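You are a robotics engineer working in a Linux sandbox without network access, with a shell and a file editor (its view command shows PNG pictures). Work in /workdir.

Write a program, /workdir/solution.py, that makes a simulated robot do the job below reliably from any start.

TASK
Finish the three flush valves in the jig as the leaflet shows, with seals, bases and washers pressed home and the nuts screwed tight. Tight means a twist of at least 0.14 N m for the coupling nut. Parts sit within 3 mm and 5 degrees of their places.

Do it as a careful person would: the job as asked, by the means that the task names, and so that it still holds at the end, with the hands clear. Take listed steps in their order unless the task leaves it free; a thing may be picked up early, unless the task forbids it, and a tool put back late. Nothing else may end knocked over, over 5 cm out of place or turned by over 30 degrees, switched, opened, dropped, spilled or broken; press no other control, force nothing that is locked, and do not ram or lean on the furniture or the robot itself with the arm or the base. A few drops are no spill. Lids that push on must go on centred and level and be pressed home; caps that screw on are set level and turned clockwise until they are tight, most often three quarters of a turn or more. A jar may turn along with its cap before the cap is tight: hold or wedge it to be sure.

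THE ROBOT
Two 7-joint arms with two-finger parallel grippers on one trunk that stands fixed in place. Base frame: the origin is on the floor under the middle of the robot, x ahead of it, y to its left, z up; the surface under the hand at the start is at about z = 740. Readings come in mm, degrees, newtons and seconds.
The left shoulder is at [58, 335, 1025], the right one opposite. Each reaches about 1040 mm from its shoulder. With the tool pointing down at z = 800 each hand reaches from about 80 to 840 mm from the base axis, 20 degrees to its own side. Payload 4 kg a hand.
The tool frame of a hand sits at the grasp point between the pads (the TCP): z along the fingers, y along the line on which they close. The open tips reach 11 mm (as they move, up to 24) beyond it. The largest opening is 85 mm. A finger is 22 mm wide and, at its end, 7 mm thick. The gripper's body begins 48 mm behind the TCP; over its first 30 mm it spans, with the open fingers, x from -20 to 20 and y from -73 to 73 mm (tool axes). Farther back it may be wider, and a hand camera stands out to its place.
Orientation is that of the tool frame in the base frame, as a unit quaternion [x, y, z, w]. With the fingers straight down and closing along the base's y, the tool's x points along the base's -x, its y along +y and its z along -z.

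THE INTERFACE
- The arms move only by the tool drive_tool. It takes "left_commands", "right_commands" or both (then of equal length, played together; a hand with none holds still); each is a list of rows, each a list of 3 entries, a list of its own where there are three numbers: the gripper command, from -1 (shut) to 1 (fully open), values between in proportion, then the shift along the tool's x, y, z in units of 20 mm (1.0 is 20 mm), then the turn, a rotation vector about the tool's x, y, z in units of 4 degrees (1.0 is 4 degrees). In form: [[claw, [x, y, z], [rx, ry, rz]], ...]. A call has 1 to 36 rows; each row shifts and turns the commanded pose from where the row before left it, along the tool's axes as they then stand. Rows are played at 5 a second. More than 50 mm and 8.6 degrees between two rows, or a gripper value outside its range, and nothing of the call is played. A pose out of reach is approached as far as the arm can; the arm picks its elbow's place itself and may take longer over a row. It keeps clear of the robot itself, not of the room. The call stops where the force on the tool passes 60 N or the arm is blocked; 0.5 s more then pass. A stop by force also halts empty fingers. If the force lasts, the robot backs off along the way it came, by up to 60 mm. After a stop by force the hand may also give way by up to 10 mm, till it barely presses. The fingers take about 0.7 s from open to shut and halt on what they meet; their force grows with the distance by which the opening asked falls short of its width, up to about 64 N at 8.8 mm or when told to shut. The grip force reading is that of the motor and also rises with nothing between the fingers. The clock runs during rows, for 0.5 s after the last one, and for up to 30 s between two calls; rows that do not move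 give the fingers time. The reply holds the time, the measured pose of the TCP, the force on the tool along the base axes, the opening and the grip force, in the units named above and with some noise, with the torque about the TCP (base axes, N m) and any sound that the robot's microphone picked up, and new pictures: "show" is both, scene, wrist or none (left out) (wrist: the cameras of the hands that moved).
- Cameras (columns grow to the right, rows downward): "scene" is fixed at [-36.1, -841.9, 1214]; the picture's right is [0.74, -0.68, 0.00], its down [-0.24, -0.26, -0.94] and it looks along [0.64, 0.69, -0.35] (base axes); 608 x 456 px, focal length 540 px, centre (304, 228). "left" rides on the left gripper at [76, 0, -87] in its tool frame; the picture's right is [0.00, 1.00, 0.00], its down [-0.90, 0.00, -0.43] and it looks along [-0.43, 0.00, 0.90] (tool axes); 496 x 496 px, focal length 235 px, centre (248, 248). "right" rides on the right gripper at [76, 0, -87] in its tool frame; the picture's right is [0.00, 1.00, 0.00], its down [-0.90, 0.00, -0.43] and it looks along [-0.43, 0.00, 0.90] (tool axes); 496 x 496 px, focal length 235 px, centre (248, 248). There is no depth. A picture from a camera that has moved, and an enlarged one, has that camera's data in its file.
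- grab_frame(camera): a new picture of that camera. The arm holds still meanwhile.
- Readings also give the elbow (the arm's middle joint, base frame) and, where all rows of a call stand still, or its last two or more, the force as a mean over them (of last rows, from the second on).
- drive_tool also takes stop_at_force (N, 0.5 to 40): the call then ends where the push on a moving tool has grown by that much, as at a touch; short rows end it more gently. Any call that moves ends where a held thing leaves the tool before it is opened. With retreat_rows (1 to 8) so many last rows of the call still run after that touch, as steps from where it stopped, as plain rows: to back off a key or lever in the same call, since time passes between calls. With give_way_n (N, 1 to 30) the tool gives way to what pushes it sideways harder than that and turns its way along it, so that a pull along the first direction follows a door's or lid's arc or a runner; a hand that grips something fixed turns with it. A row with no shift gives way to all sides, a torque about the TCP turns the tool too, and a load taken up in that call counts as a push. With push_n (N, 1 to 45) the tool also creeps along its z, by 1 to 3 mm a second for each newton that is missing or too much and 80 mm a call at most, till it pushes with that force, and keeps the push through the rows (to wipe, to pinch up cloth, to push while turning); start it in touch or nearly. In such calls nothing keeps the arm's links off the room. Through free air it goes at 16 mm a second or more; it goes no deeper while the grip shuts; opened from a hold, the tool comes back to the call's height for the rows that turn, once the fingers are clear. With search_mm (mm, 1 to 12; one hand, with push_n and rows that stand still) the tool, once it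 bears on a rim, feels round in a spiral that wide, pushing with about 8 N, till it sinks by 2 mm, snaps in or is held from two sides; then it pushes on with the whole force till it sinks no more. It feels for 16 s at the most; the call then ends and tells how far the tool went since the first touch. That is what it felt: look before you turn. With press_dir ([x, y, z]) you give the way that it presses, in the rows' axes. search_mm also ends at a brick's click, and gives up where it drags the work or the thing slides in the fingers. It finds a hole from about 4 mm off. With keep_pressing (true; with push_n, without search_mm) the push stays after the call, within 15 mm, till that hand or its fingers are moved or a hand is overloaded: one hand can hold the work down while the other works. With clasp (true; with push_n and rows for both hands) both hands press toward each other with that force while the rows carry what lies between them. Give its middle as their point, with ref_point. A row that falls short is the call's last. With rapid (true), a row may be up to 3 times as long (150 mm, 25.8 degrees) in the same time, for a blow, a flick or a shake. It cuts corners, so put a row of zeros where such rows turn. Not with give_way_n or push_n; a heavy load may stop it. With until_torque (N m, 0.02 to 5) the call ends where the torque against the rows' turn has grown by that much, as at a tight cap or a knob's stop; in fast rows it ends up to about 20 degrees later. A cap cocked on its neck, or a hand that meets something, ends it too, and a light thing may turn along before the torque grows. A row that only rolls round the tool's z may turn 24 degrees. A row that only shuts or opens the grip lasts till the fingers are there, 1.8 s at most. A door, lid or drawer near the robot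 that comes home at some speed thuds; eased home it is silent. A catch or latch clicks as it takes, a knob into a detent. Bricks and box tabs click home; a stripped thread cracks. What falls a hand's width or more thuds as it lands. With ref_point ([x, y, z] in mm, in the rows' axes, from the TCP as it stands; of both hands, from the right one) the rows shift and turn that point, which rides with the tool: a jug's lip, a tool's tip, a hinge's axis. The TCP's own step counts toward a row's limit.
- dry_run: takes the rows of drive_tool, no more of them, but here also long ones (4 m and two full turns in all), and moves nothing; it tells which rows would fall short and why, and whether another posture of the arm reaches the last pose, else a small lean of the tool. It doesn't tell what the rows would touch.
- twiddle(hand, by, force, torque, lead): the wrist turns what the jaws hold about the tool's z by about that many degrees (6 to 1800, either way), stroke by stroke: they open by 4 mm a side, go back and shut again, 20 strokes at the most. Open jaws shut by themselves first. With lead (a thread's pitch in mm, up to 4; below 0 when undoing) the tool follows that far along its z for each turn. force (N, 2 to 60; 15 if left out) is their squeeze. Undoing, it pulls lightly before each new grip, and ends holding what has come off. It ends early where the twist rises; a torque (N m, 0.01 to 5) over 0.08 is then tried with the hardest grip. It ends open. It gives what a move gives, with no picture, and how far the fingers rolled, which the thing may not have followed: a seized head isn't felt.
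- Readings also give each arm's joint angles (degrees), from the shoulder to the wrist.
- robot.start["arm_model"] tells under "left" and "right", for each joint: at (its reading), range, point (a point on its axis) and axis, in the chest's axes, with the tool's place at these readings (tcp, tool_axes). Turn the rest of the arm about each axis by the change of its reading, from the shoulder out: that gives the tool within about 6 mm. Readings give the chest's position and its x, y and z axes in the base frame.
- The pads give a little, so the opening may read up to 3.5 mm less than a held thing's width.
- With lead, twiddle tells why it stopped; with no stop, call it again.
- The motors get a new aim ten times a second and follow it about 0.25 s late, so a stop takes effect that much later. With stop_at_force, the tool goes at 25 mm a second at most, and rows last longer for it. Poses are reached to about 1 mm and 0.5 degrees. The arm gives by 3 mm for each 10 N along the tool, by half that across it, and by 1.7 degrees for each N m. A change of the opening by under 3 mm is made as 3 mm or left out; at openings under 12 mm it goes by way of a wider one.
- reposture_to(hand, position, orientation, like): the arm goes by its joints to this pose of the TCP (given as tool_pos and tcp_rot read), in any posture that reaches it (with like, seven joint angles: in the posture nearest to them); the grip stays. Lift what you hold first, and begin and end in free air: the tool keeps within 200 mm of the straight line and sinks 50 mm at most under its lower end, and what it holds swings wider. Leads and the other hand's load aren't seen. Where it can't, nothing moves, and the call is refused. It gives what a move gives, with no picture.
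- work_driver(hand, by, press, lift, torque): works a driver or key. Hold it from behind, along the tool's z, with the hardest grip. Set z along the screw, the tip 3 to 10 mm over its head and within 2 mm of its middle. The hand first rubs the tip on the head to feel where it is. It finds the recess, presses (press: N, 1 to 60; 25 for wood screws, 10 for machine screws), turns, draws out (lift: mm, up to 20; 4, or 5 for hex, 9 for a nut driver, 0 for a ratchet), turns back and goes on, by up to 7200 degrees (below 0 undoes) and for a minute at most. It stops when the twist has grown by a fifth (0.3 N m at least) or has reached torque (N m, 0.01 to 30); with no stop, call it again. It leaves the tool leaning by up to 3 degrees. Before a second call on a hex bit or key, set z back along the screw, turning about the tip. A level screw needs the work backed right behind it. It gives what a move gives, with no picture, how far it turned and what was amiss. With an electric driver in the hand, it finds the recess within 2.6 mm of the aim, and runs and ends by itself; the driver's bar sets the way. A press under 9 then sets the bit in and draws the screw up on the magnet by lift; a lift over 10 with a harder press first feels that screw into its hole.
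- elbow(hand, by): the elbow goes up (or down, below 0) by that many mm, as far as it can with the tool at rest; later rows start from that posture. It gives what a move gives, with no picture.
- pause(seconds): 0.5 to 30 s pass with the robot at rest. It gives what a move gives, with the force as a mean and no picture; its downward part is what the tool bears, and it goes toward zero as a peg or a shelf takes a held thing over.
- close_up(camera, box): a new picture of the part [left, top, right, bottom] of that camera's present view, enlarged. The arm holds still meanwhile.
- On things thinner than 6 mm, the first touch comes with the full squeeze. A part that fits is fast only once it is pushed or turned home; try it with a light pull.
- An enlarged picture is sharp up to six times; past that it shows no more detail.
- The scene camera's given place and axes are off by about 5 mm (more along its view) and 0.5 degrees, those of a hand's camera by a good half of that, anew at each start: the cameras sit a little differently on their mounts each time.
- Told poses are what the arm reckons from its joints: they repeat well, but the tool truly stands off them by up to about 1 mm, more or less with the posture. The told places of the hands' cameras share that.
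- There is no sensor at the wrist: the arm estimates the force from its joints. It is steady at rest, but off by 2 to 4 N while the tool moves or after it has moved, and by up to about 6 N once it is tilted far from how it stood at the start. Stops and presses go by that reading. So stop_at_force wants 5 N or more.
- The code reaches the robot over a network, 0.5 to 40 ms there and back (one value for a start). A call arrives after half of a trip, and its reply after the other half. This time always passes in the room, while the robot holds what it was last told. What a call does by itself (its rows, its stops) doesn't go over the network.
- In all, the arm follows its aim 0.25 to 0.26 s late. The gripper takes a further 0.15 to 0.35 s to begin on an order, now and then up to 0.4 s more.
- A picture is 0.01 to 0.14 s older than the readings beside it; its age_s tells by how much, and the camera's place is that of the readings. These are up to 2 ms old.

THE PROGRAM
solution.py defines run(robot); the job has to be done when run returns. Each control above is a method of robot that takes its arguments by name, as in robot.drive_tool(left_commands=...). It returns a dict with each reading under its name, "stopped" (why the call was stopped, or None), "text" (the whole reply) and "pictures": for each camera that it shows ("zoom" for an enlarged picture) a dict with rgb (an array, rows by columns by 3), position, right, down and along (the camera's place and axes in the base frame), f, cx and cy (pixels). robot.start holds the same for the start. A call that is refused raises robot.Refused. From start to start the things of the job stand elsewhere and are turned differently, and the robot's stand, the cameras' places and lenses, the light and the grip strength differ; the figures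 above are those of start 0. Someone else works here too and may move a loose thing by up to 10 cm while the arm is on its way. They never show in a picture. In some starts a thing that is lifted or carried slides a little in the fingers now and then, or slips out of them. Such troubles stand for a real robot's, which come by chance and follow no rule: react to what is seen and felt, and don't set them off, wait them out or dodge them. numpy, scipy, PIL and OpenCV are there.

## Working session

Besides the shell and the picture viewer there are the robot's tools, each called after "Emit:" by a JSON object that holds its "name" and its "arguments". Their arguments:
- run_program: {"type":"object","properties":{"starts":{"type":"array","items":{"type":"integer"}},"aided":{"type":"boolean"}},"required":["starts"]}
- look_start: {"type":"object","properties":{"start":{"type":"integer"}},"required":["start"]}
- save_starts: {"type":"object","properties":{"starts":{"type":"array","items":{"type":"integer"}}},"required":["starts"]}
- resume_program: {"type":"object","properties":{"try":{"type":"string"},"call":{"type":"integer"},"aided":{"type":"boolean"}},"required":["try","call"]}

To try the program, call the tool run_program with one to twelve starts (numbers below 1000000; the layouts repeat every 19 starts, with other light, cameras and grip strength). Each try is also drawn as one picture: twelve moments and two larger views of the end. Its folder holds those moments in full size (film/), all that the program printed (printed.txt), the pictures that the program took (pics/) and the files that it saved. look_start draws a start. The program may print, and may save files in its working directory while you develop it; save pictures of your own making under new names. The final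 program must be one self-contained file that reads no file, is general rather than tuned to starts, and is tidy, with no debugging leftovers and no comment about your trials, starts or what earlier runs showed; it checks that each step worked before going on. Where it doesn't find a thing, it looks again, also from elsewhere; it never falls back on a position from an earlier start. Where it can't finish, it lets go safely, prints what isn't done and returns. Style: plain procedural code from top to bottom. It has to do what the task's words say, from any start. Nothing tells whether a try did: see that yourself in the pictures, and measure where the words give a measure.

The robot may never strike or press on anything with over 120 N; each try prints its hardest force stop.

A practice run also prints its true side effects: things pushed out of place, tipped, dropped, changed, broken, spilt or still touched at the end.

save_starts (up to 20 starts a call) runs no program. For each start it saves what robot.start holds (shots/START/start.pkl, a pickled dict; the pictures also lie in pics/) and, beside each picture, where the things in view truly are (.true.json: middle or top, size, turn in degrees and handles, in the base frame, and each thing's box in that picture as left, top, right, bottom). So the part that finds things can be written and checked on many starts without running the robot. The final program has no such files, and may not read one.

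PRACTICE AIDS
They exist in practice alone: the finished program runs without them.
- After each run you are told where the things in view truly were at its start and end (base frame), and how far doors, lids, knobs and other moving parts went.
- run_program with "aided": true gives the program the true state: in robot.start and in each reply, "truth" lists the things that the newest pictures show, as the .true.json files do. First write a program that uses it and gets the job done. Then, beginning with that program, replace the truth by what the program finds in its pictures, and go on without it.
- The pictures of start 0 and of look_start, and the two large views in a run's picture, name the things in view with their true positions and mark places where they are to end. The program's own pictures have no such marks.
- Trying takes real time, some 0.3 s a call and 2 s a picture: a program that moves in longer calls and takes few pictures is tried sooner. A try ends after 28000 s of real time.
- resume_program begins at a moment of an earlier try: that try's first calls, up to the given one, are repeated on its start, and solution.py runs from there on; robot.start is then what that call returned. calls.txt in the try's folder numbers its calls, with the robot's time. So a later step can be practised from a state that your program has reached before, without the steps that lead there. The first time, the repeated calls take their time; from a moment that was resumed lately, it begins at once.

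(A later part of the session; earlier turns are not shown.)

```bash
cd /workdir; cat src/f_steps.py
```

```text
# ---------------------------------------------------------------- picking up and putting back

def holding(hand):
    """Whether the fingers still stand as wide as their load. The soft washer leaves more doubt."""
    held = job.held[hand]
    return bool(held) and not held.lost and abs(width(hand) - PART[held.kind].size) < (7 if held.kind == "washer" else 4.5)


def check_hold(hand):
    if not holding(hand):
        raise Trouble(f"the {job.held[hand].kind} is no longer in the {hand} hand")


def held_place(hand):
    """The held part's kind, centre and axis in the room."""
    held, (pos, rot) = job.held[hand], pose(hand)
    return held.kind, pos + rot @ held.centre, rot @ held.axis


def put_pose(hand, rot, centre, axis):
    """The pose near the given tool axes that puts the held part at a centre and along an axis."""
    held = job.held[hand]
    rot = swing(rot @ held.axis, axis) @ rot
    return centre - rot @ held.centre, rot


def measure_hold(hand, covers=()):
    """Looks how the part sits in the fingers, first as if it had not turned in them and then ever wider."""
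    check_hold(hand)
    held, (pos, rot) = job.held[hand], pose(hand)
    kind, centre, axis = held_place(hand)
    spec = PART[kind]
    view = zoom(hand, centre + spec.at * axis, spec.frame + 4)
    shape, heights = ("hanging valve", (0, 100)) if kind == "valve" else (kind, (-1000, 1000))
    squash = max(1 - width(hand) / 63.8, 0) if kind == "washer" else 0
    best = centre, axis, 0.0
    for slack, lean, tip in (((7, 1, 10), 0.3 if kind == "washer" else 2, 0), ((9, 1, 12), 2, 12), ((14, 1, 30), 3, 26)):
        if best[2] < spec.sure + (0.25 if tip < 20 else 0.05):
            fit = fit_part(view, shape, centre, axis, slack, lean, covers, heights, rot, tip, squash)
            best = fit if fit[2] > best[2] + 0.06 else best
    if best[2] < spec.sure:
        held.lost = kind == "washer" and width(hand) < 61
        raise Trouble(f"the {kind} cannot be made out in the {hand} hand")
    held.centre, held.axis = rot.T @ (best[0] - pos), rot.T @ best[1]


def grasp_pose(part, rot):
    spec = PART[part.kind]
    return part.centre + spec.at * part.axis - rot @ spec.pads, rot


def lies_flat(part):
    """Whether a thin part has come off its place on the board and lies on something else."""
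    spec = PART[part.kind]
    return spec.thin and (part.centre[2] < TABLE + spec.laid - 3.5 or angle(part.axis, UP) > 6)


def pick_pose(part, rot):
    """The pose in which to take a loose part. Where it lies flat, the finger tips only just pass its underside."""
    pos, _ = grasp_pose(part, rot)
    corner = pos + rot @ [-11, 0, tip_reach(PART[part.kind].size)]
    depth = 0.8 + min(0.2 * angle(part.axis, UP), 4)
    return pos + lies_flat(part) * (part.centre[2] - depth - corner[2]) * UP, rot


def plan_grasp(hand, part, leans):
    """The best tool axes for taking a part, and their merit. leans maps each lean to its own merit."""
    headings = {bearing(part.axis): 0} if part.kind == "valve" else {h: -0.03 * abs(wrap(h - 20)) for h in range(-170, 190, 10)}
    if lies_flat(part):
        leans = {lean: merit - 0.6 * lean for lean, merit in leans.items()}
        headings = {h: merit - 200 * abs(level(h + 90) @ part.axis) for h, merit in headings.items()}
    elif part.kind == "washer":
        headings = {wrap(bearing(job.rails[:, 0]) + side + off): -0.2 * abs(off) for side in (0, 180) for off in (0, -8, 8, -16, 16)}
    for centre, tried in job.picks:
        if np.linalg.norm(centre - part.centre) < 20:
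            headings = {h: merit - 5 * max(1 - abs(wrap(h - tried)) / 30, 0) for h, merit in headings.items()}
    options = [(heading, lean) for heading in headings for lean in leans]
    poses = [pick_pose(part, aim(*option)) for option in options]
    balls = hand_balls(PART[part.kind].open)
    merits = rate_all(hand, [[(pos + up * UP, rot) for up in (0, 40, 80, 120)] for pos, rot in poses], balls, ("table", part.name))
    merits += [headings[heading] + leans[lean] for heading, lean in options]
    return merits.max(), poses[merits.argmax()][1]


def choose_part(hand, kind, leans, near):
    """The loose part of a kind that is best to take, and the tool axes for it."""
    for look in range(3):
        plans = [(*plan_grasp(hand, part, leans), part) for part in job.loose if part.kind == kind]
        plans = [plan for plan in plans if plan[0] > -90]
        if plans:
            _, rot, part = max(plans, key=lambda plan: plan[0] - 0.15 * np.linalg.norm(plan[2].centre - near))
            return part, rot
        if look < 2:
            take_stock(survey())
    raise Trouble(f"no {kind} can be found within reach")


def look_closely(hand, part):
    """Measures a loose part from just above it. Returns by how much it is turned from what was thought."""
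    spec = PART[part.kind]
    rest()
    view = zoom(hand, part.centre + spec.at / 2 * part.axis, spec.frame + 8)
    centre, axis, share = fit_part(view, part.kind, part.centre, part.axis, (7, 7, 1), 2 if spec.tip else 0.2)
    spin = turn(UP, wrap(bearing(axis) - bearing(part.axis))) if spec.tip else np.eye(3)
    axis = spin @ part.axis
    if spec.thin and share < 0.85:
        fit = fit_part(view, part.kind, np.r_[part.centre[:2], TABLE + 10], UP, (9, 9, 12), 4)
        centre, axis, share = fit if fit[2] > share + 0.08 else (centre, axis, share)
    if share < spec.sure:
        raise Trouble(f"the {part.kind} is not where it was seen")
    part.centre, part.axis = np.r_[centre[:2], TABLE] if spec.thin and centre[2] < TABLE + 3 else centre, axis
    return spin


def fetch(hand, kind, leans, near):
    """Finds a part, looks at it afresh from above and from close by, and picks it up."""
    spec = PART[kind]
    part, rot = choose_part(hand, kind, leans, near)
    heading, lean = bearing(np.cross(UP, rot[:, 1])), np.degrees(np.arcsin(rot[2, 0]))
    middle = part.centre - 30 * part.axis * (kind == "valve")
    travel(hand, *viewpoint(hand, middle, (330, 280, 380), around(heading, 60, 20), around(lean + 5, 20, 10), [part.name]), spec.open)
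    rest()
    take_stock([snap(hand)], part.centre)
    part, rot = choose_part(hand, kind, leans, part.centre)
    hover = (80 if kind == "valve" else 45) * UP
    travel(hand, pick_pose(part, rot)[0] + hover, rot, spec.open)
    rot = look_closely(hand, part) @ rot
    if lies_flat(part):
        rot = plan_grasp(hand, part, leans)[1]
        travel(hand, pick_pose(part, rot)[0] + hover, rot)
        look_closely(hand, part)
    pos, rot = pick_pose(part, rot)
    job.picks.append((part.centre, bearing(np.cross(UP, rot[:, 1]))))
    settle(hand, pos + 0.7 * hover, rot)
    if slide(hand, pos, rot, 5, stop_at_force=9) and np.linalg.norm(pose(hand)[0] - pos) > 3:
        shift(hand, hover)
        raise Trouble(f"the fingers met something on their way to the {kind}")
    grip(hand, spec.shut)
    pos, rot = pose(hand)
    job.held[hand] = SimpleNamespace(kind=kind, centre=rot.T @ (part.centre - pos), axis=rot.T @ part.axis,
                                     origin=part, rot=rot, lost=False, failures=0)
    job.loose = [one for one in job.loose if one is not part]
    note_solids()
    check_hold(hand)
    slide(hand, pos + 16 * UP, step=6)
    slide(hand, pos + 110 * UP, step=15 if kind == "washer" else 25)
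    check_hold(hand)


def put_back(hand):
    """Sets the held part down where it was taken, or a washer on the nearest free rails."""
    held = job.held[hand]
    part, rot = held.origin, held.rot
    if held.kind == "washer":
        free = [spot for spot in job.spots if all(np.linalg.norm(spot - one.centre) > 60 for one in job.loose)]
        part.centre, part.axis = min(free, key=lambda spot: np.linalg.norm(spot - part.centre)), UP
        rot = plan_grasp(hand, part, {25: 0})[1]
    pos, rot = put_pose(hand, rot, part.centre, part.axis)
    travel(hand, pos + 110 * UP, rot)
    settle(hand, pos + 25 * UP, rot)
    slide(hand, pos, rot, 4, stop_at_force=6)
    let_go(hand)
    job.loose.append(part)
    note_solids()
    shift(hand, 90 * UP)


def let_go(hand):
    grip(hand, PART[job.held[hand].kind].open)
    job.held[hand] = None


# ---------------------------------------------------------------- the valves

def face_loop(hand, stack):
    """Brings a camera to the front of the valve's loop."""
    loop = stack.cup[hand] + 25 * UP + 25 * level(job.front)
    headings = around(job.front + 180, 30, 7.5)
    travel(hand, *viewpoint(hand, loop, (230, 270, 190), headings, (55, 50, 45, 60, 40), ["jig", "cups", stack.name]))
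    rest()


def measure_loop(hand, stack, toward):
    """By how many degrees the valve's loop is turned away from the jig's front."""
    foot = stack.centre - 145 * stack.axis
    view = zoom(hand, foot + 15 * level(job.front + toward), 62)
    frame = np.column_stack([view.axes[:, 0], np.cross(UP, view.axes[:, 0]), UP])
    centre, axis, _ = fit_part(view, "valve", stack.centre, stack.axis, (4, 0.5, 1), 0.1, heights=(-160, -105), frame=frame)
    out, merit = fit_loop(view, centre, axis, level(job.front + toward), 45)
    if merit < 0.2:
        raise Trouble(f"the loop of the {stack.name} cannot be made out")
    return wrap(bearing(out) - job.front)


def seat_valve(stack):
    """Takes a valve with the left hand and lowers it into its cup, the loop through the slot."""
    hand, cup = "left", stack.cup["left"]
    if not job.held[hand]:
        fetch(hand, "valve", {-11.5: 0, -8: -3}, cup)
    upright = [put_pose(hand, aim(job.front + side, 75), cup, UP) for side in (80, 85, 90)]
    merits = rate_all(hand, [[(pos + z * UP, rot) for z in (VALVE_HEIGHT, 365)] for pos, rot in upright], hand_balls(85), gap=8)
    pos, rot = upright[np.argmax(merits - [0, 1, 2])]
    travel(hand, pos + 375 * UP, rot)
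    rest(1)
    measure_hold(hand)
    settle(hand, *put_pose(hand, rot, cup + 360 * UP, UP))
    pos, rot = put_pose(hand, rot, cup + (CUP_FOOT + 182) * UP, UP)
    if not slide(hand, pos, rot, 6, stop_at_force=10):
        # Should the stem rest beside the hole in the cup's floor, a stir lets it drop through.
        drive(hand, [(pos + 3.5 * level(way), rot) for way in range(0, 400, 36)] + [(pos, rot)])
        slide(hand, *put_pose(hand, rot, cup + (VALVE_HEIGHT - 14) * UP, UP), 6, stop_at_force=10)
    if holding(hand) and held_place(hand)[1][2] > TABLE + VALVE_HEIGHT + 12:
        shift(hand, (TABLE + 375 - held_place(hand)[1][2]) * UP)
        raise Trouble("the valve does not go down into its cup")
    grip(hand, PART["valve"].open)
    home = cup + VALVE_HEIGHT * UP
    centre, _, share = fit_part(zoom(hand, home + 40 * UP, 75), "valve", home, UP, (4, 4, 4), 1.5, heights=(0, 100))
    if share < PART["valve"].sure or np.linalg.norm(centre - home) > 5:
        grip(hand, PART["valve"].shut)
        shift(hand, (TABLE + 375 - held_place(hand)[1][2]) * UP, 10)
        raise Trouble(f"the {stack.name} is not seated in its cup")
    job.held[hand] = None
    stack.parts.append("valve")
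    note_solids()


def turn_valve(stack):
    """Turns the valve, which stands between the open left fingers, till its loop points to the front."""
    hand, cup = "left", stack.cup["left"]
    face_loop("right", stack)
    off = measure_loop("right", stack, 20)
    for _ in range(4):
        if abs(off) < 2:
            return
        sweep = np.clip(off, -35, 35)
        revolve(hand, cup, UP, wrap(job.front + 90 + max(sweep, 0) - attitude(hand)[0]))
        grip(hand, 64)
        revolve(hand, cup, UP, -sweep)
        grip(hand, 85)
        off = measure_loop("right", stack, off - sweep)
    raise Trouble(f"the loop of the {stack.name} does not turn to the front")


def fit_valve(stack):
    if "valve" not in stack.parts:
        seat_valve(stack)
    turn_valve(stack)
    shift("left", -60 * pose("left")[1][:, 2] + 15 * UP)


# ---------------------------------------------------------------- seals, bases, washers and nuts

def cup_leans(stack, kind):
    """The merit of each lean of the right hand for work on this valve."""
    spec, leans = PART[kind], {}
    point = stack.cup["right"] + (VALVE_HEIGHT + spec.home + spec.at) * UP
    for lean in (25, 30, 35, 40, 20, 15, 10):
        poses = [(point + (60 if kind != "nut" else 10) * UP - aim(h, lean) @ spec.pads, aim(h, lean)) for h in range(-30, 110, 10)]
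        merits = np.sort([min(posture("right", *p)[0] - 20, 0) for p in poses])[-8 if kind == "nut" else -3]
        if merits > -14:
            leans[lean] = merits - 0.4 * abs(lean - 25)
    return leans


def measure_stack(stack, view, covers=(), hidden=()):
    """Updates how the valve stands from the picture of its top part. Parts named in hidden do not count as being on it."""
    parts = [one for one in stack.parts if one not in hidden]
    kind = "base" if "base" in parts else "valve"
    low, top = (25, 83) if kind == "base" else (40, 59)
    for slack, height in ((8, 55), (4, 55), (2, top)):
        above = [placed(stack, one) for one in parts[parts.index(kind) + 1:]]
        centre, axis, share = fit_part(view, *placed(stack, kind), (slack, slack, 1), 0.7, [*covers, *above], (low, 100))
        if share < 0.35 or (height == top and share < PART[kind].sure):
            raise Trouble(f"the top of the {stack.name} cannot be made out")
        note_top(stack, centre + height * axis, PART[kind].home + height)


def note_top(stack, point, height):
    """Updates how the valve stands from a point on its axis, so high over its middle."""
    stack.axis = unit(point - stack.cup["right"] - SEAT_HEIGHT * UP)
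    stack.centre = point - height * stack.axis
    note_solids()


def line_up(stack, kind, headings):
    """Measures the held part and the valve with one camera, and brings the part over the valve. Returns the tool axes."""
    hand, above = "right", {"seal": 28, "base": 50, "washer": 72, "nut": 36}[kind]
    back = 70 if kind == "base" else 60

    def stations(heading):
        _, centre, axis = placed(stack, kind)
        lean = angle(job.held[hand].axis, [0, 0, -1])
        pos, rot = put_pose(hand, aim(heading, lean), centre, axis)
        return (pos + above * axis - back * level(heading), rot), (pos + above * axis, rot), (pos, rot)

    groups = [stations(heading) for heading in headings]
    merits = rate_all(hand, groups, outline_balls(hand), [stack.name]) - 0.05 * abs(np.array(headings) - headings[0])
    if merits.max() < -90:
        raise Trouble(f"the {kind} cannot be brought to the {stack.name} as it is held")
    heading = headings[merits.argmax()]
    travel(hand, *stations(heading)[0])
    rest()
    measure_hold(hand)
    if kind == "washer" and job.held[hand].centre[2] > tip_reach(width(hand)) + 1:
        put_back(hand)
        raise Trouble("the washer sat too near the finger tips to go on level")
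    top = stack.centre + (115 if "base" in stack.parts else 65) * stack.axis
    measure_stack(stack, zoom(hand, top, 52), [held_place(hand)])
    glide(hand, *stations(heading)[1])
    return stations(heading)[2][1]
< truncated lines 313-381 >
...s])
        centre, _, share = fit_part(view, kind, home + (span - 2) * axis, axis, (3, 3, span), 5, covers, frame=frame, tip=28)
    above = (centre - home) @ axis
    return above if share > spec.sure and np.linalg.norm(centre - home - above * axis) < 6 else None


def set_on(stack, kind):
    """Fetches a seal, base or washer and sets it on the valve. Seal and base are pressed while they are held."""
    hand = "right"
    if not job.held[hand]:
        fetch(hand, kind, cup_leans(stack, kind), stack.centre)
    stack.rot = line_up(stack, kind, around(25, 60, 10))
    stack.offered = kind
    start, touch, most = {"seal": (9, 5, 33), "base": (22, 5, 45), "washer": (52, 14, 0)}[kind]
    free = lower(stack, kind, stack.rot, start, touch)
    stack.snapped = press(hand, stack.axis, free, most * holding(hand))
    let_go(hand)


def fit_push(stack, kind):
    """Puts a seal, base or washer on the valve and sees to it that it is pressed home."""
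    if kind not in stack.parts:
        stack.snapped = False
        if job.held["right"] or stack.offered != kind:
            set_on(stack, kind)
        stack.parts.append(kind)
        note_solids()
    above = look_at_top(stack, kind)
    if above is None and not stack.snapped:
        stack.parts.remove(kind)
        stack.offered = None
        raise Trouble(f"the {kind} is not on the {stack.name}")
    if heard("pop") or not stack.snapped or (above or 0) > 4:
        stack.snapped = press_with_tips(stack, kind, max(above or 0, 0))
        if not stack.snapped or (look_at_top(stack, kind) or 0) > 4:
            raise Trouble(f"the {kind} did not snap home on the {stack.name}")


def hold_body(stack):
    """Takes the left valve round its body, from the free side."""
    hand = "left"
    pos = stack.centre + stack.cup[hand] - stack.cup["right"] + 22 * stack.axis
    rots = [swing(UP, stack.axis) @ aim(job.front + side, lean) for lean in (85, 80, 90) for side in (90, 80, 100)]
    groups = [[(pos - back * rot[:, 2], rot) for back in (95, 45, 0)] for rot in rots]
    merits = rate_all(hand, groups, hand_balls(85), [stack.name], 8) - 0.1 * np.arange(len(groups))
    if merits.max() < -90:
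        raise Trouble(f"the {stack.name} is out of the left hand's reach")
    away, near, at = groups[merits.argmax()]
    travel(hand, *away, 85)
    glide(hand, *near, 15)
    job.hold = 85, [near, away]
    slide(hand, *at, 6, stop_at_force=9)
    if abs(grip(hand, PART["valve"].shut) - PART["valve"].size) > 3:
        raise Trouble(f"the fingers missed the {stack.name}")
    return 0


def hold_loop(stack):
    """Takes the valve's loop between the left fingers. Returns by how much that turns the loop."""
    hand = "left"
    foot = stack.cup[hand] + 25 * UP + (stack.axis * [1, 1, 0]) * (25 - SEAT_HEIGHT)
    options = [(off, lean) for off in (0, 8, 16, 24, 32) for lean in (57, 53, 61, 49)]
    groups = []
    for off, lean in options:
        rot, out = aim(job.front + 180 + off, lean), level(job.front + off)
        pos = foot + 26 * out - rot[:, 2] * tip_reach(4)
        groups.append([(pos + 25 * out - 45 * rot[:, 2], rot), (pos + 25 * out, rot), (pos, rot)])
    merits = rate_all(hand, groups, hand_balls(50), [stack.name], 4) - [0.3 * off + 0.3 * abs(lean - 57) for off, lean in options]
    if merits.max() < -90:
        raise Trouble(f"the loop of the {stack.name} is out of reach")
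    (off, _), (away, near, at) = options[merits.argmax()], groups[merits.argmax()]
    travel(hand, *away, 45 + off / 2)
    glide(hand, *near, 12)
    job.hold = 45, [near, away]
    slide(hand, *at, 6, stop_at_force=9)
    if not 2.5 < grip(hand, 0) < 8:
        raise Trouble(f"the fingers missed the loop of the {stack.name}")
    # Fingers that turn the loop push the valve's foot away; this draws it back.
    shift(hand, LOOP[1][0] * (1 - np.cos(np.radians(off))) * level(job.front + off), 4)
    return off


def release_valve():
    if job.hold:
        grip("left", job.hold[0])
        for pos, rot in job.hold[1]:
            slide("left", pos, rot, 12)
        job.hold = None


def twist(hand, centre):
    """The torque on the hand about the vertical through a point, in N m."""
    return job.now[hand + "_torque"][2] + np.cross((pose(hand)[0] - centre) / 1000, force(hand))[2]


def nut_pose(stack, heading, lean, height=0.0):
    """The pose in which the right hand grips the valve's nut, when that is so high over its home."""
    _, centre, axis = placed(stack, "nut")
    return grasp_pose(SimpleNamespace(kind="nut", centre=centre + height * axis, axis=axis), swing(UP, axis) @ aim(heading, lean))


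def stroke(stack, heading, lean, height, sink=0.0, step=8, **options):
    """Turns the right hand about the nut to a heading. It ends at the given height or, with sink, that much lower than it is."""
    start = attitude("right")[0]
    offset = job.aim["right"][0] - nut_pose(stack, start, lean, height)[0]
    count = max(1, int(np.ceil(abs(heading - start) / step)))
    poses = []
    for t in np.arange(1, count + 1) / count:
        pos, rot = nut_pose(stack, start + t * (heading - start), lean, height - sink)
        poses.append((pos + offset * [1 - t, 1 - t, 1 if sink else 1 - t], rot))
    return drive("right", poses, **options)


def stroke_headings(stack, lean):
    """The widest run of headings through which the right hand can turn the nut: (first, last)."""
    headings = np.arange(-60, 130, 5)
    merits = rate("right", [nut_pose(stack, heading, lean, 5) for heading in headings], hand_balls(68), [stack.name], 8)
    runs = [(5 * (j - i) + 4 * merits[i:j + 1].min() - 0.05 * abs(headings[i] + headings[j] - 50), headings[j], headings[i])
            for i in range(len(headings)) for j in range(i + 4, min(i + 21, len(headings)))]
    return max(runs)[1:]


def screw_nut(stack, lean, height):
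    """Turns the gripped nut clockwise, stroke by stroke, until it is tight twice running.

    The hand bears down on the nut all the while, since a pull would draw the base out of its catch."""
    hand, centre = "right", placed(stack, "nut")[1]
    first, last = stroke_headings(stack, lean)
    turned, firm, free = 0.0, 0, force(hand)[2]
    while turned < 1700:
        start = attitude(hand)[0]
        end = start - 25 if firm else min(last, start - 5)
        if stroke(stack, end, lean, height, sink=3.5, step=6, until_torque=0.7):
            revolve(hand, centre, stack.axis, -4, step=2)
        if heard("pop") and not press(hand, stack.axis, free, 45):
            print(f"Something came loose in the {stack.name} and was not heard to snap back.")
        swept, loaded, f = max(start - attitude(hand)[0], 5), twist(hand, centre), force(hand)
        grip(hand, 68)
        turned, height, free = turned + swept, max(height - NUT_PITCH * swept / 360, 0), force(hand)[2]
        firm = firm + 1 if loaded - twist(hand, centre) > 0.19 and height < 1.5 else 0
        note("stroke", turned, loaded - twist(hand, centre), height, pose(hand)[0], width("left"), f - force(hand))
        if firm == 2:
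            return
        stroke(stack, min(first, last + 40) if firm else first, lean, height)
        if abs(grip(hand, 0) - PART["nut"].size) > 4:
            raise Trouble(f"the nut on the {stack.name} is not between the fingers")
    raise Trouble(f"the nut on the {stack.name} does not get tight")


def look_at_nut(stack):
    """Measures the nut on the valve with the right camera. Returns how high it sits over its home."""
    spec = PART["nut"]
    _, home, axis = placed(stack, "nut")
    rest()
    view = zoom("right", home + 15 * axis, spec.frame + 4)
    fits = [fit_part(view, "nut", home + 2 * axis, axis, (aside, aside, 4), 0.3) for aside in (4, 12)]
    centre, _, share = max(fits, key=lambda fit: fit[2])
    stack.unseen = stack.unseen + 1 if share < spec.sure else 0
    if stack.unseen:
        raise Trouble(f"the nut is not seen on the {stack.name}")
    height = (centre - home) @ axis
    note_top(stack, centre, spec.home + height)
    return height


def reach_nut(stack):
    """Brings the open right hand round the nut on the valve, unless it is there. Returns its lean and the nut's height."""
    hand, lean = "right", attitude("right")[1]
    there = np.linalg.norm(pose(hand)[0] - nut_pose(stack, *attitude(hand))[0]) < 12
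    if not there:
        leans = cup_leans(stack, "nut")
        lean = max(leans, key=leans.get)
        travel(hand, *nut_pose(stack, sum(stroke_headings(stack, lean)) / 2, lean, 50), PART["nut"].open)
    height = look_at_nut(stack)
    if not there:
        glide(hand, *nut_pose(stack, attitude(hand)[0], lean, np.clip(height, 0, NUT_TRAVEL)), 8)
    return lean, height


def straighten(stack):
    """Turns and shifts the finished valve by its nut until it stands upright with its loop to the front."""
    hand, spec = "right", PART["nut"]
    face_loop("left", stack)
    for tries in range(5):
        lean, height = reach_nut(stack)
        if abs(height) > 3.5:
            raise Trouble(f"the nut is not seen screwed down on the {stack.name}")
        off = stack.turned = measure_loop("left", stack, stack.turned)
        centre = placed(stack, "nut")[1]
        miss = (stack.cup[hand] - centre) * [1, 1, 0]
        note("straighten", miss, off)
        if np.linalg.norm(miss) < 1.4 + 0.3 * tries and abs(off) < 2 + 0.4 * tries:
            shift(hand, 60 * UP)
            return
        heading = (sum(stroke_headings(stack, lean)) + off) / 2
        stroke(stack, heading, lean, 0)
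        settle(hand, *nut_pose(stack, heading, lean))
        grip(hand, spec.size - 3)
        note_top(stack, centre + miss, spec.home)
        stroke(stack, heading - off, lean, 0, step=4)
        settle(hand, *nut_pose(stack, heading - off, lean))
        grip(hand, spec.open)
        stack.turned = 0
    raise Trouble(f"the {stack.name} does not stand straight")


def fit_nut(stack):
    """Fetches a nut and screws it on while the left hand keeps the valve from turning."""
    hand = "right"
    if stack.unseen > 1:
        stack.parts.remove("nut")
        stack.unseen = 0
    if "nut" not in stack.parts and not job.held[hand]:
        park("left")
        fetch(hand, "nut", cup_leans(stack, "nut"), job.stacks[1].cup[hand] + 100 * level(job.front))
    park(hand)
    stack.turned = hold_body(stack) if stack is job.stacks[-1] else hold_loop(stack)
    if "nut" not in stack.parts:
        lower(stack, "nut", line_up(stack, "nut", around(45, 60, 10)), 16, 8.5)
        lean, height = attitude(hand)[1], NUT_TRAVEL
        job.held[hand] = None
        stack.parts.append("nut")
        note_solids()
    else:
        lean, height = reach_nut(stack)
        grip(hand, 0)
    screw_nut(stack, lean, np.clip(height, 0, NUT_TRAVEL))
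    grip(hand, PART["nut"].open)
    release_valve()


# ---------------------------------------------------------------- the job

def recover():
    """Frees both hands after a step went wrong. A part that keeps failing is put back, to be taken afresh."""
    for hand in HANDS[::-1]:
        job.aim[hand], held = pose(hand), job.held[hand]
        if hand == "left":
            release_valve()
        if held and not holding(hand):
            let_go(hand)
            shift(hand, 40 * UP)
        elif held:
            held.failures += 1
            if held.failures % 3 == 0:
                put_back(hand)
        elif width(hand) > job.opening[hand] + 1.5:
            grip(hand, min(width(hand) + 20, 85))


def prepare(robot):
    """Reads the arms and the cameras. Returns the views that the hands have at the start."""
    job.robot, job.now, job.sounds = robot, robot.start, ""
    job.arm, job.aim = {hand: read_arm(hand) for hand in HANDS}, {hand: pose(hand) for hand in HANDS}
    job.opening, job.held = {hand: width(hand) for hand in HANDS}, {hand: None for hand in HANDS}
    job.mount, job.table_colour, job.loose, job.picks, job.hold = {}, {}, [], [], None
    job.surveys, job.failed = 0, False
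    job.stacks = [SimpleNamespace(name=f"{side} valve", parts=[], offered=None, unseen=0) for side in ("right", "middle", "left")]
    job.solids = {"unknown": [box(TABLE * UP, np.eye(3), (200, -800, 0), (1200, 800, 160)),
                              box(TABLE * UP, np.eye(3), (720, -800, 0), (1200, 800, 280))]}
    views = []
    for hand in HANDS:
        if not calibrate(hand, robot.start["pictures"][hand]):
            calibrate(hand, robot.grab_frame(camera=hand)["pictures"][hand])
        views.append(view_of(hand, robot.start["pictures"][hand]))
        job.table_colour[hand] = table_colour(views[-1])
    return views


def explore(views):
    """Finds the table, the jig, the leaflet and all the parts."""
    views += survey()
    find_table(views)
    find_jig(views)
    find_leaflet(views)
    take_stock(views)
    find_rails()
    if len(job.loose) < 15 and job.tries < 2:
        raise Trouble("not all the parts are in sight")


def measure_cups(hand):
    """Lets a hand see the cups from close by, for each arm reckons places a little differently."""
    park(other(hand))
    middle, heading = job.stacks[1].cup[hand], 20 if hand == "right" else -20
    travel(hand, *viewpoint(hand, middle + CUP_TOP * UP, (190, 230), around(heading, 30, 15), (25, 35), ["jig", "cups"]))
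    rest()
    cups, _ = fit_jig([snap(hand)], middle, turn(UP, job.front + 180), 0.6)
    for stack, cup in zip(job.stacks, cups):
        stack.cup[hand] = cup


def withdraw():
    """Puts down what the hands hold and takes them clear of the work."""
    for hand in HANDS[::-1]:
        if job.held[hand]:
            put_back(hand)
        park(hand)


def attempt(step, *arguments):
    """Tries a step until it works. Returns whether it did."""
    for job.tries in range(8):
        try:
            if job.tries or job.failed:
                recover()
            step(*arguments)
            return True
        except (Trouble, ValueError, job.robot.Refused) as why:
            print(f"Trouble: {why}")
    job.failed = True
    return False


def run(robot):
    views = prepare(robot)
    steps = [("finding the jig and the parts", explore, views)]
    steps += [(f"measuring the cups with the {hand} hand", measure_cups, hand) for hand in HANDS[::-1]]
    steps += [(f"setting the {stack.name} in its cup", fit_valve, stack) for stack in job.stacks]
    steps += [("taking the left hand aside", park, "left")]
    for kind in ("seal", "base", "washer"):
        steps += [(f"pressing the {kind} onto the {stack.name}", fit_push, stack, kind) for stack in job.stacks[::-1]]
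    for stack in job.stacks:
        steps += [(f"screwing the nut onto the {stack.name}", fit_nut, stack), (f"setting the {stack.name} straight", straighten, stack)]
    while steps and attempt(*steps[0][1:]):
        del steps[0]
    if not attempt(withdraw):
        steps.append(("taking the hands clear",))
    print("Not done: " + "; ".join(step[0] for step in steps) + "." if steps else "All three valves are finished.")
```

```bash
cd /workdir; sed -n 310,385p src/f_steps.py
```

```text
    measure_stack(stack, zoom(hand, top, 52), [held_place(hand)])
    glide(hand, *stations(heading)[1])
    return stations(heading)[2][1]


def lower(stack, kind, rot, start, touch):
    """Lowers the held part from start until it bears no higher than touch over its home. Returns the force when free."""
    hand = "right"
    _, centre, axis = placed(stack, kind)
    settle(hand, *put_pose(hand, rot, centre + start * axis, axis))
    rest()
    check_hold(hand)
    free, heights, job.sounds = force(hand)[2], [1000], ""
    while len(heights) < 3 or heights[-2] - heights[-1] > 2:
        slide(hand, *put_pose(hand, rot, centre - 6 * axis, axis), 3, stop_at_force=7)
        heights.append((held_place(hand)[1] - centre) @ axis)
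        if heights[-1] <= touch or not holding(hand):
            return free
    slide(hand, *put_pose(hand, rot, centre + (start + 10) * axis, axis), 8)
    raise Trouble(f"the {kind} does not go onto the {stack.name}")


def press(hand, axis, free, most):
    """Pushes down harder and harder until something snaps in, then takes the load off. Returns whether it snapped."""
    snapped = heard("snap")
    for newtons in (15, 21, 27, 33, 39, 45):
        if not snapped and newtons <= most:
            job.aim[hand] = pose(hand)
            drive(hand, [job.aim[hand]] * 6, push_n=newtons, press_dir=(-job.aim[hand][1].T @ axis).tolist())
            snapped = heard("snap")
    for _ in range(5):
        job.aim[hand], excess = pose(hand), force(hand)[2] - free
        if excess > 2.5:
            shift(hand, axis * excess / 2)
    return snapped


def press_with_tips(stack, kind, above):
    """Presses a part that lies loose on the valve, so far above its place, home with the two finger tips."""
    hand = "right"
    opening, height = {"seal": (24, 3), "base": (34, 83), "washer": (50, 6)}[kind]
    _, centre, axis = placed(stack, kind)
    rot = pose(hand)[1]
    there = centre + height * axis - rot @ [-10, 0, tip_reach(opening)]
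    glide(hand, there + (above + 18) * axis, rot, 10)
    grip(hand, opening)
    settle(hand, there + (above + 9) * axis, rot)
    free = force(hand)[2]
    slide(hand, there - 7 * axis, rot, 3, stop_at_force=8)
    snapped = press(hand, axis, free, 45)
    shift(hand, 6 * axis)
    grip(hand, PART[kind].open)
    return snapped


def look_at_top(stack, kind):
    """Looks down on the valve's top part. Returns how high it lies over its home, or None where it is not to be seen."""
    hand, spec = "right", PART[kind]
    _, home, axis = placed(stack, kind)
    station = home + (spec.at + (75 if kind == "washer" else 45)) * axis - stack.rot @ spec.pads
    if np.linalg.norm((pose(hand)[0] - station)[:2]) < 25:
        glide(hand, station, stack.rot)
    else:
        travel(hand, station, stack.rot, spec.open)
    rest()
    view = zoom(hand, home + spec.at * axis, spec.frame + 5)
    covers = [placed(stack, "base")] if kind == "washer" else [placed(stack, "valve")] if kind == "seal" else []
    centre, _, share = fit_part(view, kind, home, axis, (4, 4, 4), 1.5, covers)
    if share < spec.sure + 0.2:
        measure_stack(stack, view, hidden=[kind])
        _, home, axis = placed(stack, kind)
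        span, frame = 24 if kind == "washer" else 6, np.column_stack([np.cross(stack.rot[:, 1], axis), stack.rot[:, 1], axis])
        centre, _, share = fit_part(view, kind, home + (span - 2) * axis, axis, (3, 3, span), 5, covers, frame=frame, tip=28)
    above = (centre - home) @ axis
    return above if share > spec.sure and np.linalg.norm(centre - home - above * axis) < 6 else None
```

```bash
cd /workdir; cat src/a_head.py src/c_move.py
```

```text
"""Assembles three flush valves in their jig: valves, seals, bases, washers, nuts.

Lengths are in mm and angles in degrees. A pose is a pair (position, rotation matrix). A round
part is a pair (centre, axis) with a profile of (radius, height) corners. The hands work with
their cameras on top and lean away from the shoulder, which is what brings the jig within reach.
"""
from types import SimpleNamespace

import cv2
import numpy as np
from scipy.optimize import least_squares
from scipy.spatial.transform import Rotation

HANDS = ("left", "right")
UP = np.array([0.0, 0.0, 1.0])
TABLE = 740.0


def valve_profile(drop):
    """The valve with its stem slid down by drop."""
    cap = [(0, -159), (14.3, -159), (14.3, -130), (12, -130)]
    body = [(12, -59.7), (15.2, -59.7), (15.2, -57.5), (23, -56), (27.5, -53.3), (32.3, -46.5), (33.5, -38), (34.6, 46),
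            (38.6, 46), (38.6, 59), (35.4, 59), (34, 57.6), (32, 0), (29.6, 0)]
    post = [(29.6, 53.6), (10, 53.6), (10, 75.7), (6, 75.7), (6, 79.6), (0, 79.6)]
    return [(r, h - drop) for r, h in cap] + body + [(r, h - drop) for r, h in post]


# Profiles of the parts as they stand in the finished valve.
PROFILE = {
    "valve": valve_profile(0),
    "hanging valve": valve_profile(32),
    "seal": [(6.2, 0), (28.4, 0), (28.6, 0.3), (28.7, 3), (28.1, 3.6), (6, 3.7)],
    "base": [(28.1, 0), (33.8, 0), (33.8, 7.3), (38.8, 7.3), (39, 12.6), (28.7, 12.3), (28.7, 29), (38.9, 29), (38.9, 32),
             (23.3, 33.9), (23.2, 81.2), (22.1, 82.7), (19.6, 82.3), (19.3, 28), (28.1, 28)],
    "washer": [(23.7, 0.1), (31.3, 0), (31.7, 0.6), (31.7, 5.3), (31.2, 6), (24.2, 6), (23.8, 5.6)],
    "nut": [(25.3, 0), (28.9, 0), (28.9, 17.4), (28.3, 19.2), (26.6, 20), (20.3, 20), (20.3, 12.3), (25.3, 12.3)],
}

# The middle line of the loop on the valve's stem, as (radius, height).
LOOP = [(17, -133.7), (46.5, -133.7), (46.5, -156), (17, -156)]

# Each part's colour, rings (radius, height) that have this colour, and rings round it that have not.
LOOKS = {
    "valve": ("white", [(27, -45), (29, -15), (29, 15), (33, 52), (10, -145)],
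              [(48, -35), (48, 20), (30, -80), (30, -110), (25, 85)]),
    "seal": ("orange", [(14, 2), (24, 2)], [(35, 2)]),
    "base": ("white", [(21, 81), (19, 64), (19, 48), (33, 31), (34, 10)], [(47, 2), (47, 30), (33, 83)]),
    "washer": ("black", [(27, 4), (28.5, 5)], [(16, 3), (38, 3)]),
    "nut": ("white", [(24.5, 19), (26, 10)], [(35, 1), (35, 19), (9, 10)]),
}

# The parts in the leaflet's order. Heights count from the zero of the part's profile.
#   laid: its height over the table, and tip: its angle to the vertical, as it is laid out
#   home: its height over the valve's middle when assembled; bulk: cylinders (radius, from, to) that hold it
#   at: the height where it is gripped; pads: the same point in the tool frame
#   open, shut: the openings asked for before and in the grip; size: its width in the grip
#   thin: whether it is laid out on the board, which leaves room under it for the finger tips
#   frame: the radius of a picture that shows it; sure: the least share of its outline that must be found
PART = {
    "valve": SimpleNamespace(laid=35.5, tip=86.5, home=0, at=27, pads=(0, 0, 0), open=85, shut=55, size=68.5, frame=85,
                             sure=0.45, thin=False, bulk=[(35, -60, 46), (39, 46, 59), (10, 59, 80), (15, -159, -60)]),
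    "seal": SimpleNamespace(laid=19, tip=0, home=75.7, at=1.5, pads=(-2, 0, 12.5), open=75, shut=48, size=58, frame=45,
                            sure=0.55, thin=True, bulk=[(29, 0, 4)]),
    "base": SimpleNamespace(laid=0, tip=0, home=51.5, at=62, pads=(0, 0, 6), open=70, shut=0, size=46.4, frame=55,
                            sure=0.5, thin=False, bulk=[(39, 0, 35), (23, 35, 83)]),
    "washer": SimpleNamespace(laid=16, tip=0, home=86.5, at=3, pads=(-5.5, 0, 13.7), open=78, shut=56.5, size=59, frame=45,
                              sure=0.55, thin=True, bulk=[(32, 0, 6)]),
    "nut": SimpleNamespace(laid=0, tip=0, home=123.5, at=13, pads=(-1, 0, 11.5), open=78, shut=0, size=58, frame=42,
                           sure=0.5, thin=False, bulk=[(29, 0, 20)]),
}

# A valve in its cup: the heights over the table of its middle and of the seat that it can tip on.
VALVE_HEIGHT, SEAT_HEIGHT = 169.5, 115.0
NUT_PITCH, NUT_TRAVEL = 2.0, 6.0

# The jig: x points from its open front to its back wall, the origin lies under the middle cup.
CUP_PITCH, CUP_RADIUS, CUP_TOP, CUP_FOOT, CUP_HOLE = 105.0, 43.2, 153.5, 103.0, 16.7

# Edges of one half of the open gripper as its own camera sees them, in the tool frame.
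GRIPPER_EDGES = [
    (9.69, -48.79, 9.50, 9.52, -43.46, 9.31), (8.10, -42.45, 10.89, -7.94, -42.48, 10.97),
    (-11.10, -42.65, 8.11, -10.90, -42.53, -24.08), (7.34, -55.35, -3.72, 7.15, -55.56, -22.79),
    (16.65, -29.98, -48.05, 16.57, -20.43, -59.21), (17.33, -38.23, -56.39, 17.56, -28.11, -68.24),
    (10.26, -14.57, -48.26, 10.13, -7.93, -48.19), (10.15, -6.81, -48.48, 10.16, -0.83, -50.09),
    (7.06, -66.14, -32.99, 7.23, -60.46, -31.07), (-11.75, -61.73, -41.26, -12.32, -59.87, -58.18),
]
CAMERA_PLACE = np.array([76.2, 0.0, -86.6])
CAMERA_AXES = np.array([[0, 1, 0], [-0.9026, 0, -0.4305], [-0.4305, 0, 0.9026]]).T

# The robot's own columns as (x, y, top, radius): one under each shoulder and one under its head.
COLUMNS = [(60, 330, 1070, 50), (60, -330, 1070, 50), (-90, 0, 1700, 110)]
job = SimpleNamespace()


class Trouble(Exception):
    """A step did not work out."""


# ---------------------------------------------------------------- geometry

def unit(v):
    v = np.asarray(v, float)
    return v / (np.linalg.norm(v, axis=-1, keepdims=True) + 1e-12)


def turn(axis, degrees):
    return Rotation.from_rotvec(unit(axis) * np.radians(degrees)).as_matrix()


def rotvec(rot):
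    return np.degrees(Rotation.from_matrix(rot).as_rotvec())


def swing(a, b):
    """The shortest rotation that takes direction a to direction b."""
    return turn(np.cross(a, b), angle(a, b))


def angle(a, b):
    return np.degrees(np.arccos(np.clip(unit(a) @ unit(b), -1, 1)))


def bearing(v):
    return np.degrees(np.arctan2(v[1], v[0]))


def wrap(degrees):
    return (degrees + 180) % 360 - 180


def level(degrees):
    return np.array([np.cos(np.radians(degrees)), np.sin(np.radians(degrees)), 0.0])


def axes_about(axis):
    """A rotation matrix whose z is the given axis."""
    z = unit(axis)
    x = unit(np.cross([0, 1, 0] if abs(z[1]) < 0.9 else [1, 0, 0], z))
    return np.column_stack([x, np.cross(z, x), z])


def aim(heading, lean):
    """Tool axes with the fingers leaning from the vertical toward a heading, the camera on top."""
    return turn(UP, heading) @ turn([0, 1, 0], -lean) @ np.diag([1.0, -1.0, -1.0])


# ---------------------------------------------------------------- moving

def pose(hand):
    return (np.array(job.now[hand + "_tool_pos"], float),
            Rotation.from_quat(job.now[hand + "_tcp_rot"]).as_matrix())


def attitude(hand):
    """The hand's heading and lean."""
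    rot = pose(hand)[1]
    return bearing(np.cross(UP, rot[:, 1])), np.degrees(np.arctan2(rot[2, 0], -rot[2, 2]))


def force(hand):
    return np.array(job.now[hand + "_ft_force"], float)


def width(hand):
    return job.now[hand + "_width"]


def receive(reply):
    job.now = reply
    job.sounds += " ".join(row for row in reply["text"].splitlines() if row.startswith("heard:"))


def heard(sound):
    """Whether the sound has come up since it was last asked for."""
    found, job.sounds = sound in job.sounds, job.sounds.replace(sound, "")
    return found


def drive(hand, poses, **options):
    """Plays the poses as rows. Returns why the arm stopped early, or None."""
    pos, rot = job.aim[hand]
    claw = float(np.clip(job.opening[hand] / 42.5 - 1, -1, 1))
    rows = []
    for to_pos, to_rot in poses:
        rows.append([claw, (rot.T @ (to_pos - pos) / 20).tolist(), (rotvec(rot.T @ to_rot) / 4).tolist()])
        pos, rot = to_pos, to_rot
    for first in range(0, len(rows), 36):
        receive(job.robot.drive_tool(**{hand + "_commands": rows[first:first + 36]}, **options))
        why = job.now["stopped"] or ("out of reach" if "out of reach" in job.now["text"] else None)
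        if why:
            break
    off = np.linalg.norm(pose(hand)[0] - pos) > 1.5 or np.linalg.norm(rotvec(pose(hand)[1].T @ rot)) > 0.6
    job.aim[hand] = pose(hand) if why or off or "push_n" in options else (pos, rot)
    return why


def between(start, end, step, sweep):
    """Poses along a straight line, at most step mm and sweep degrees apart, without the start."""
    spin = rotvec(start[1].T @ end[1])
    count = int(max(1, np.ceil(np.linalg.norm(end[0] - start[0]) / step), np.ceil(np.linalg.norm(spin) / sweep)))
    return [(start[0] + (end[0] - start[0]) * t, start[1] @ turn(spin, np.linalg.norm(spin) * t))
            for t in np.arange(1, count + 1) / count]


def slide(hand, pos=None, rot=None, step=25, **options):
    start = job.aim[hand]
    end = (start[0] if pos is None else np.asarray(pos, float), start[1] if rot is None else rot)
    return drive(hand, between(start, end, step, min(7.5, step / 2)), **options)


def shift(hand, by, step=25, **options):
    return slide(hand, job.aim[hand][0] + by, step=step, **options)


def grip(hand, opening):
    job.opening[hand] = opening
    drive(hand, [job.aim[hand]])
    return width(hand)


def glide(hand, pos=None, rot=None, step=25):
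    """A short straight move that has to get there."""
    if slide(hand, pos, rot, step):
        raise Trouble(f"the {hand} hand was stopped short")


def settle(hand, pos, rot):
    """Goes the last bit to a pose and takes out what the arm falls short by."""
    glide(hand, pos, rot, 6)
    miss = pos - pose(hand)[0]
    if np.linalg.norm(miss) > 0.5:
        shift(hand, miss)


def revolve(hand, centre, axis, degrees, feed=0.0, step=7.5, **options):
    """Turns the hand about an axis and shifts it along the axis by feed."""
    pos, rot = job.aim[hand]
    count = max(1, int(np.ceil(abs(degrees) / step)))
    spins = [(turn(axis, degrees * t), feed * t) for t in np.arange(1, count + 1) / count]
    return drive(hand, [(centre + spin @ (pos - centre) + axis * along, spin @ rot) for spin, along in spins], **options)


def rest(seconds=0.5):
    receive(job.robot.pause(seconds=seconds))


def within_reach(hand, pos, rot, near=310, far=700):
    """The position, moved level toward or away from the shoulder till the wrist is within reach."""
    arm = job.arm[hand]
    span = pos - rot[:, 2] * arm.hand - arm.shoulder
    wanted = np.clip(np.linalg.norm(span), near, far)
    out = np.sqrt(max(wanted ** 2 - span[2] ** 2, 0))
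    return pos + unit(span * [1, 1, 0]) * (out - np.hypot(span[0], span[1]))


def outline_balls(hand):
    balls, held = hand_balls(width(hand)), job.held[hand]
    return np.vstack([balls, part_balls(held.kind, held.centre, held.axis)]) if held else balls


def joints(hand):
    return np.array(job.now[hand + "_joint angles"], float)


def joint_line(hand, a, b, step):
    """Stops (position, rotation, joint angles) from a to b with the joints turning evenly, and the elbows."""
    t = np.linspace(0, 1, 2 + int(np.max(abs(b[2] - a[2]) * [1, 1, 0.8, 1, 0.6, 0.6, 0.25]) / step))[:, None]
    q = a[2] + t * (b[2] - a[2])
    pos, rot, elbow = forward(hand, q)
    return pos + (1 - t) * (a[0] - pos[0]) + t * (b[0] - pos[-1]), rot, q, elbow


def plan_route(hand, start, end, balls):
    """Stops that lead from start to end through free air: straight, over the top, or round about."""
    def stop(pos, rot):
        pos = within_reach(hand, pos, rot)
        margin, q, _ = posture(hand, pos, rot)
        return (pos, rot, q) if margin > 5 else None

    def clear(a, b):
        pos, rot, _, elbow = joint_line(hand, a, b, 2.0)
        needed = np.full(len(pos), 25.0)
        for (at, _, _), gap in zip((start, end), end_gaps):
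            needed = np.minimum(needed, gap - 3 + 0.15 * np.linalg.norm(pos - at, axis=1))
        return (clearance(hand, pos, rot, elbow, balls) >= needed).all()

    def length(stops):
        return sum(abs(b[2] - a[2]).max() + 15 for a, b in zip(stops, stops[1:]))

    pos, rot, _, elbow = joint_line(hand, start, end, 1000)
    end_gaps = clearance(hand, pos, rot, elbow, balls)
    ways = [(0, 0), (0, 90), (0, 180), (0, 300), (80, 40), (160, 80), (240, 160)]
    outs, ins = ([[e]] + [[e, stop(e[0] - back * e[1][:, 2] + up * UP, e[1])] for back, up in ways[1:]] for e in (start, end))
    outs, ins = ([way for way in side if len(way) == 1 or way[1] and clear(*way)] for side in (outs, ins))
    for a, b in sorted(((a, b) for a in outs for b in ins), key=lambda pair: length(pair[0] + pair[1][::-1])):
        if clear(a[-1], b[-1]):
            return a + b[::-1]
    chance = np.random.default_rng(0)
    for count in range(250):
        pos, rot, _ = forward(hand, start[2] + chance.uniform(0, 1) * (end[2] - start[2]))
        rot = turn(UP, chance.normal(0, 25)) @ rot @ turn([0, 1, 0], chance.normal(0, 20))
        via = stop(pos + chance.normal([-30, 0, 80], 70 + count / 3), rot)
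        if via and clear(via, via):
            first, last = (next((way for way in side[:4] + side[:3:-1][:4] if clear(way[-1], via)), None) for side in (outs, ins))
            if first and last:
                return first + [via] + last[::-1]
            outs += [first + [via]] if first else []
            ins += [last + [via]] if last else []
    raise Trouble(f"there is no clear way for the {hand} hand")


def hop(hand, start, end):
    """Goes from one stop to the next by the joints, or along the same way in rows where the arm refuses that."""
    try:
        receive(job.robot.reposture_to(hand=hand, position=end[0].tolist(), like=end[2].tolist(),
                                       orientation=Rotation.from_matrix(end[1]).as_quat().tolist()))
        job.aim[hand], stopped = pose(hand), job.now["stopped"]
    except job.robot.Refused:
        way = list(zip(*joint_line(hand, start, end, 10)[:2]))
        stopped = drive(hand, [row for a, b in zip([job.aim[hand]] + way[1:], way[1:]) for row in between(a, b, 20, 5)])
    if stopped:
        raise Trouble(f"the {hand} hand was stopped on its way")


def travel(hand, pos, rot, opening=None):
    """Takes the hand through free air to a pose, by its joints so that the elbow stays up."""
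    pos = np.asarray(pos, float)
    margin, q, _ = posture(hand, pos, rot)
    if margin < 0:
        raise Trouble(f"a pose is out of the {hand} arm's reach")
    if opening is not None and opening < width(hand) - 3:
        grip(hand, opening)
    route = plan_route(hand, (*pose(hand), joints(hand)), (pos, rot, q), outline_balls(hand))
    for a, b in zip(route, route[1:]):
        stops = list(zip(*joint_line(hand, a, b, 55)[:3]))
        for start, end in zip(stops, stops[1:]):
            hop(hand, start, end)
    if opening is not None and opening > width(hand) + 3:
        grip(hand, opening)
```

```bash
cd /workdir; grep -n "pop\|Trouble\|STEP\|Something" runs/043_start104/log.txt | cut -c1-220 | head -50
```

```text
516:[659|1169]    >> drive_tool heard: pop F [-0.2, 2.7, 5.5] 
```

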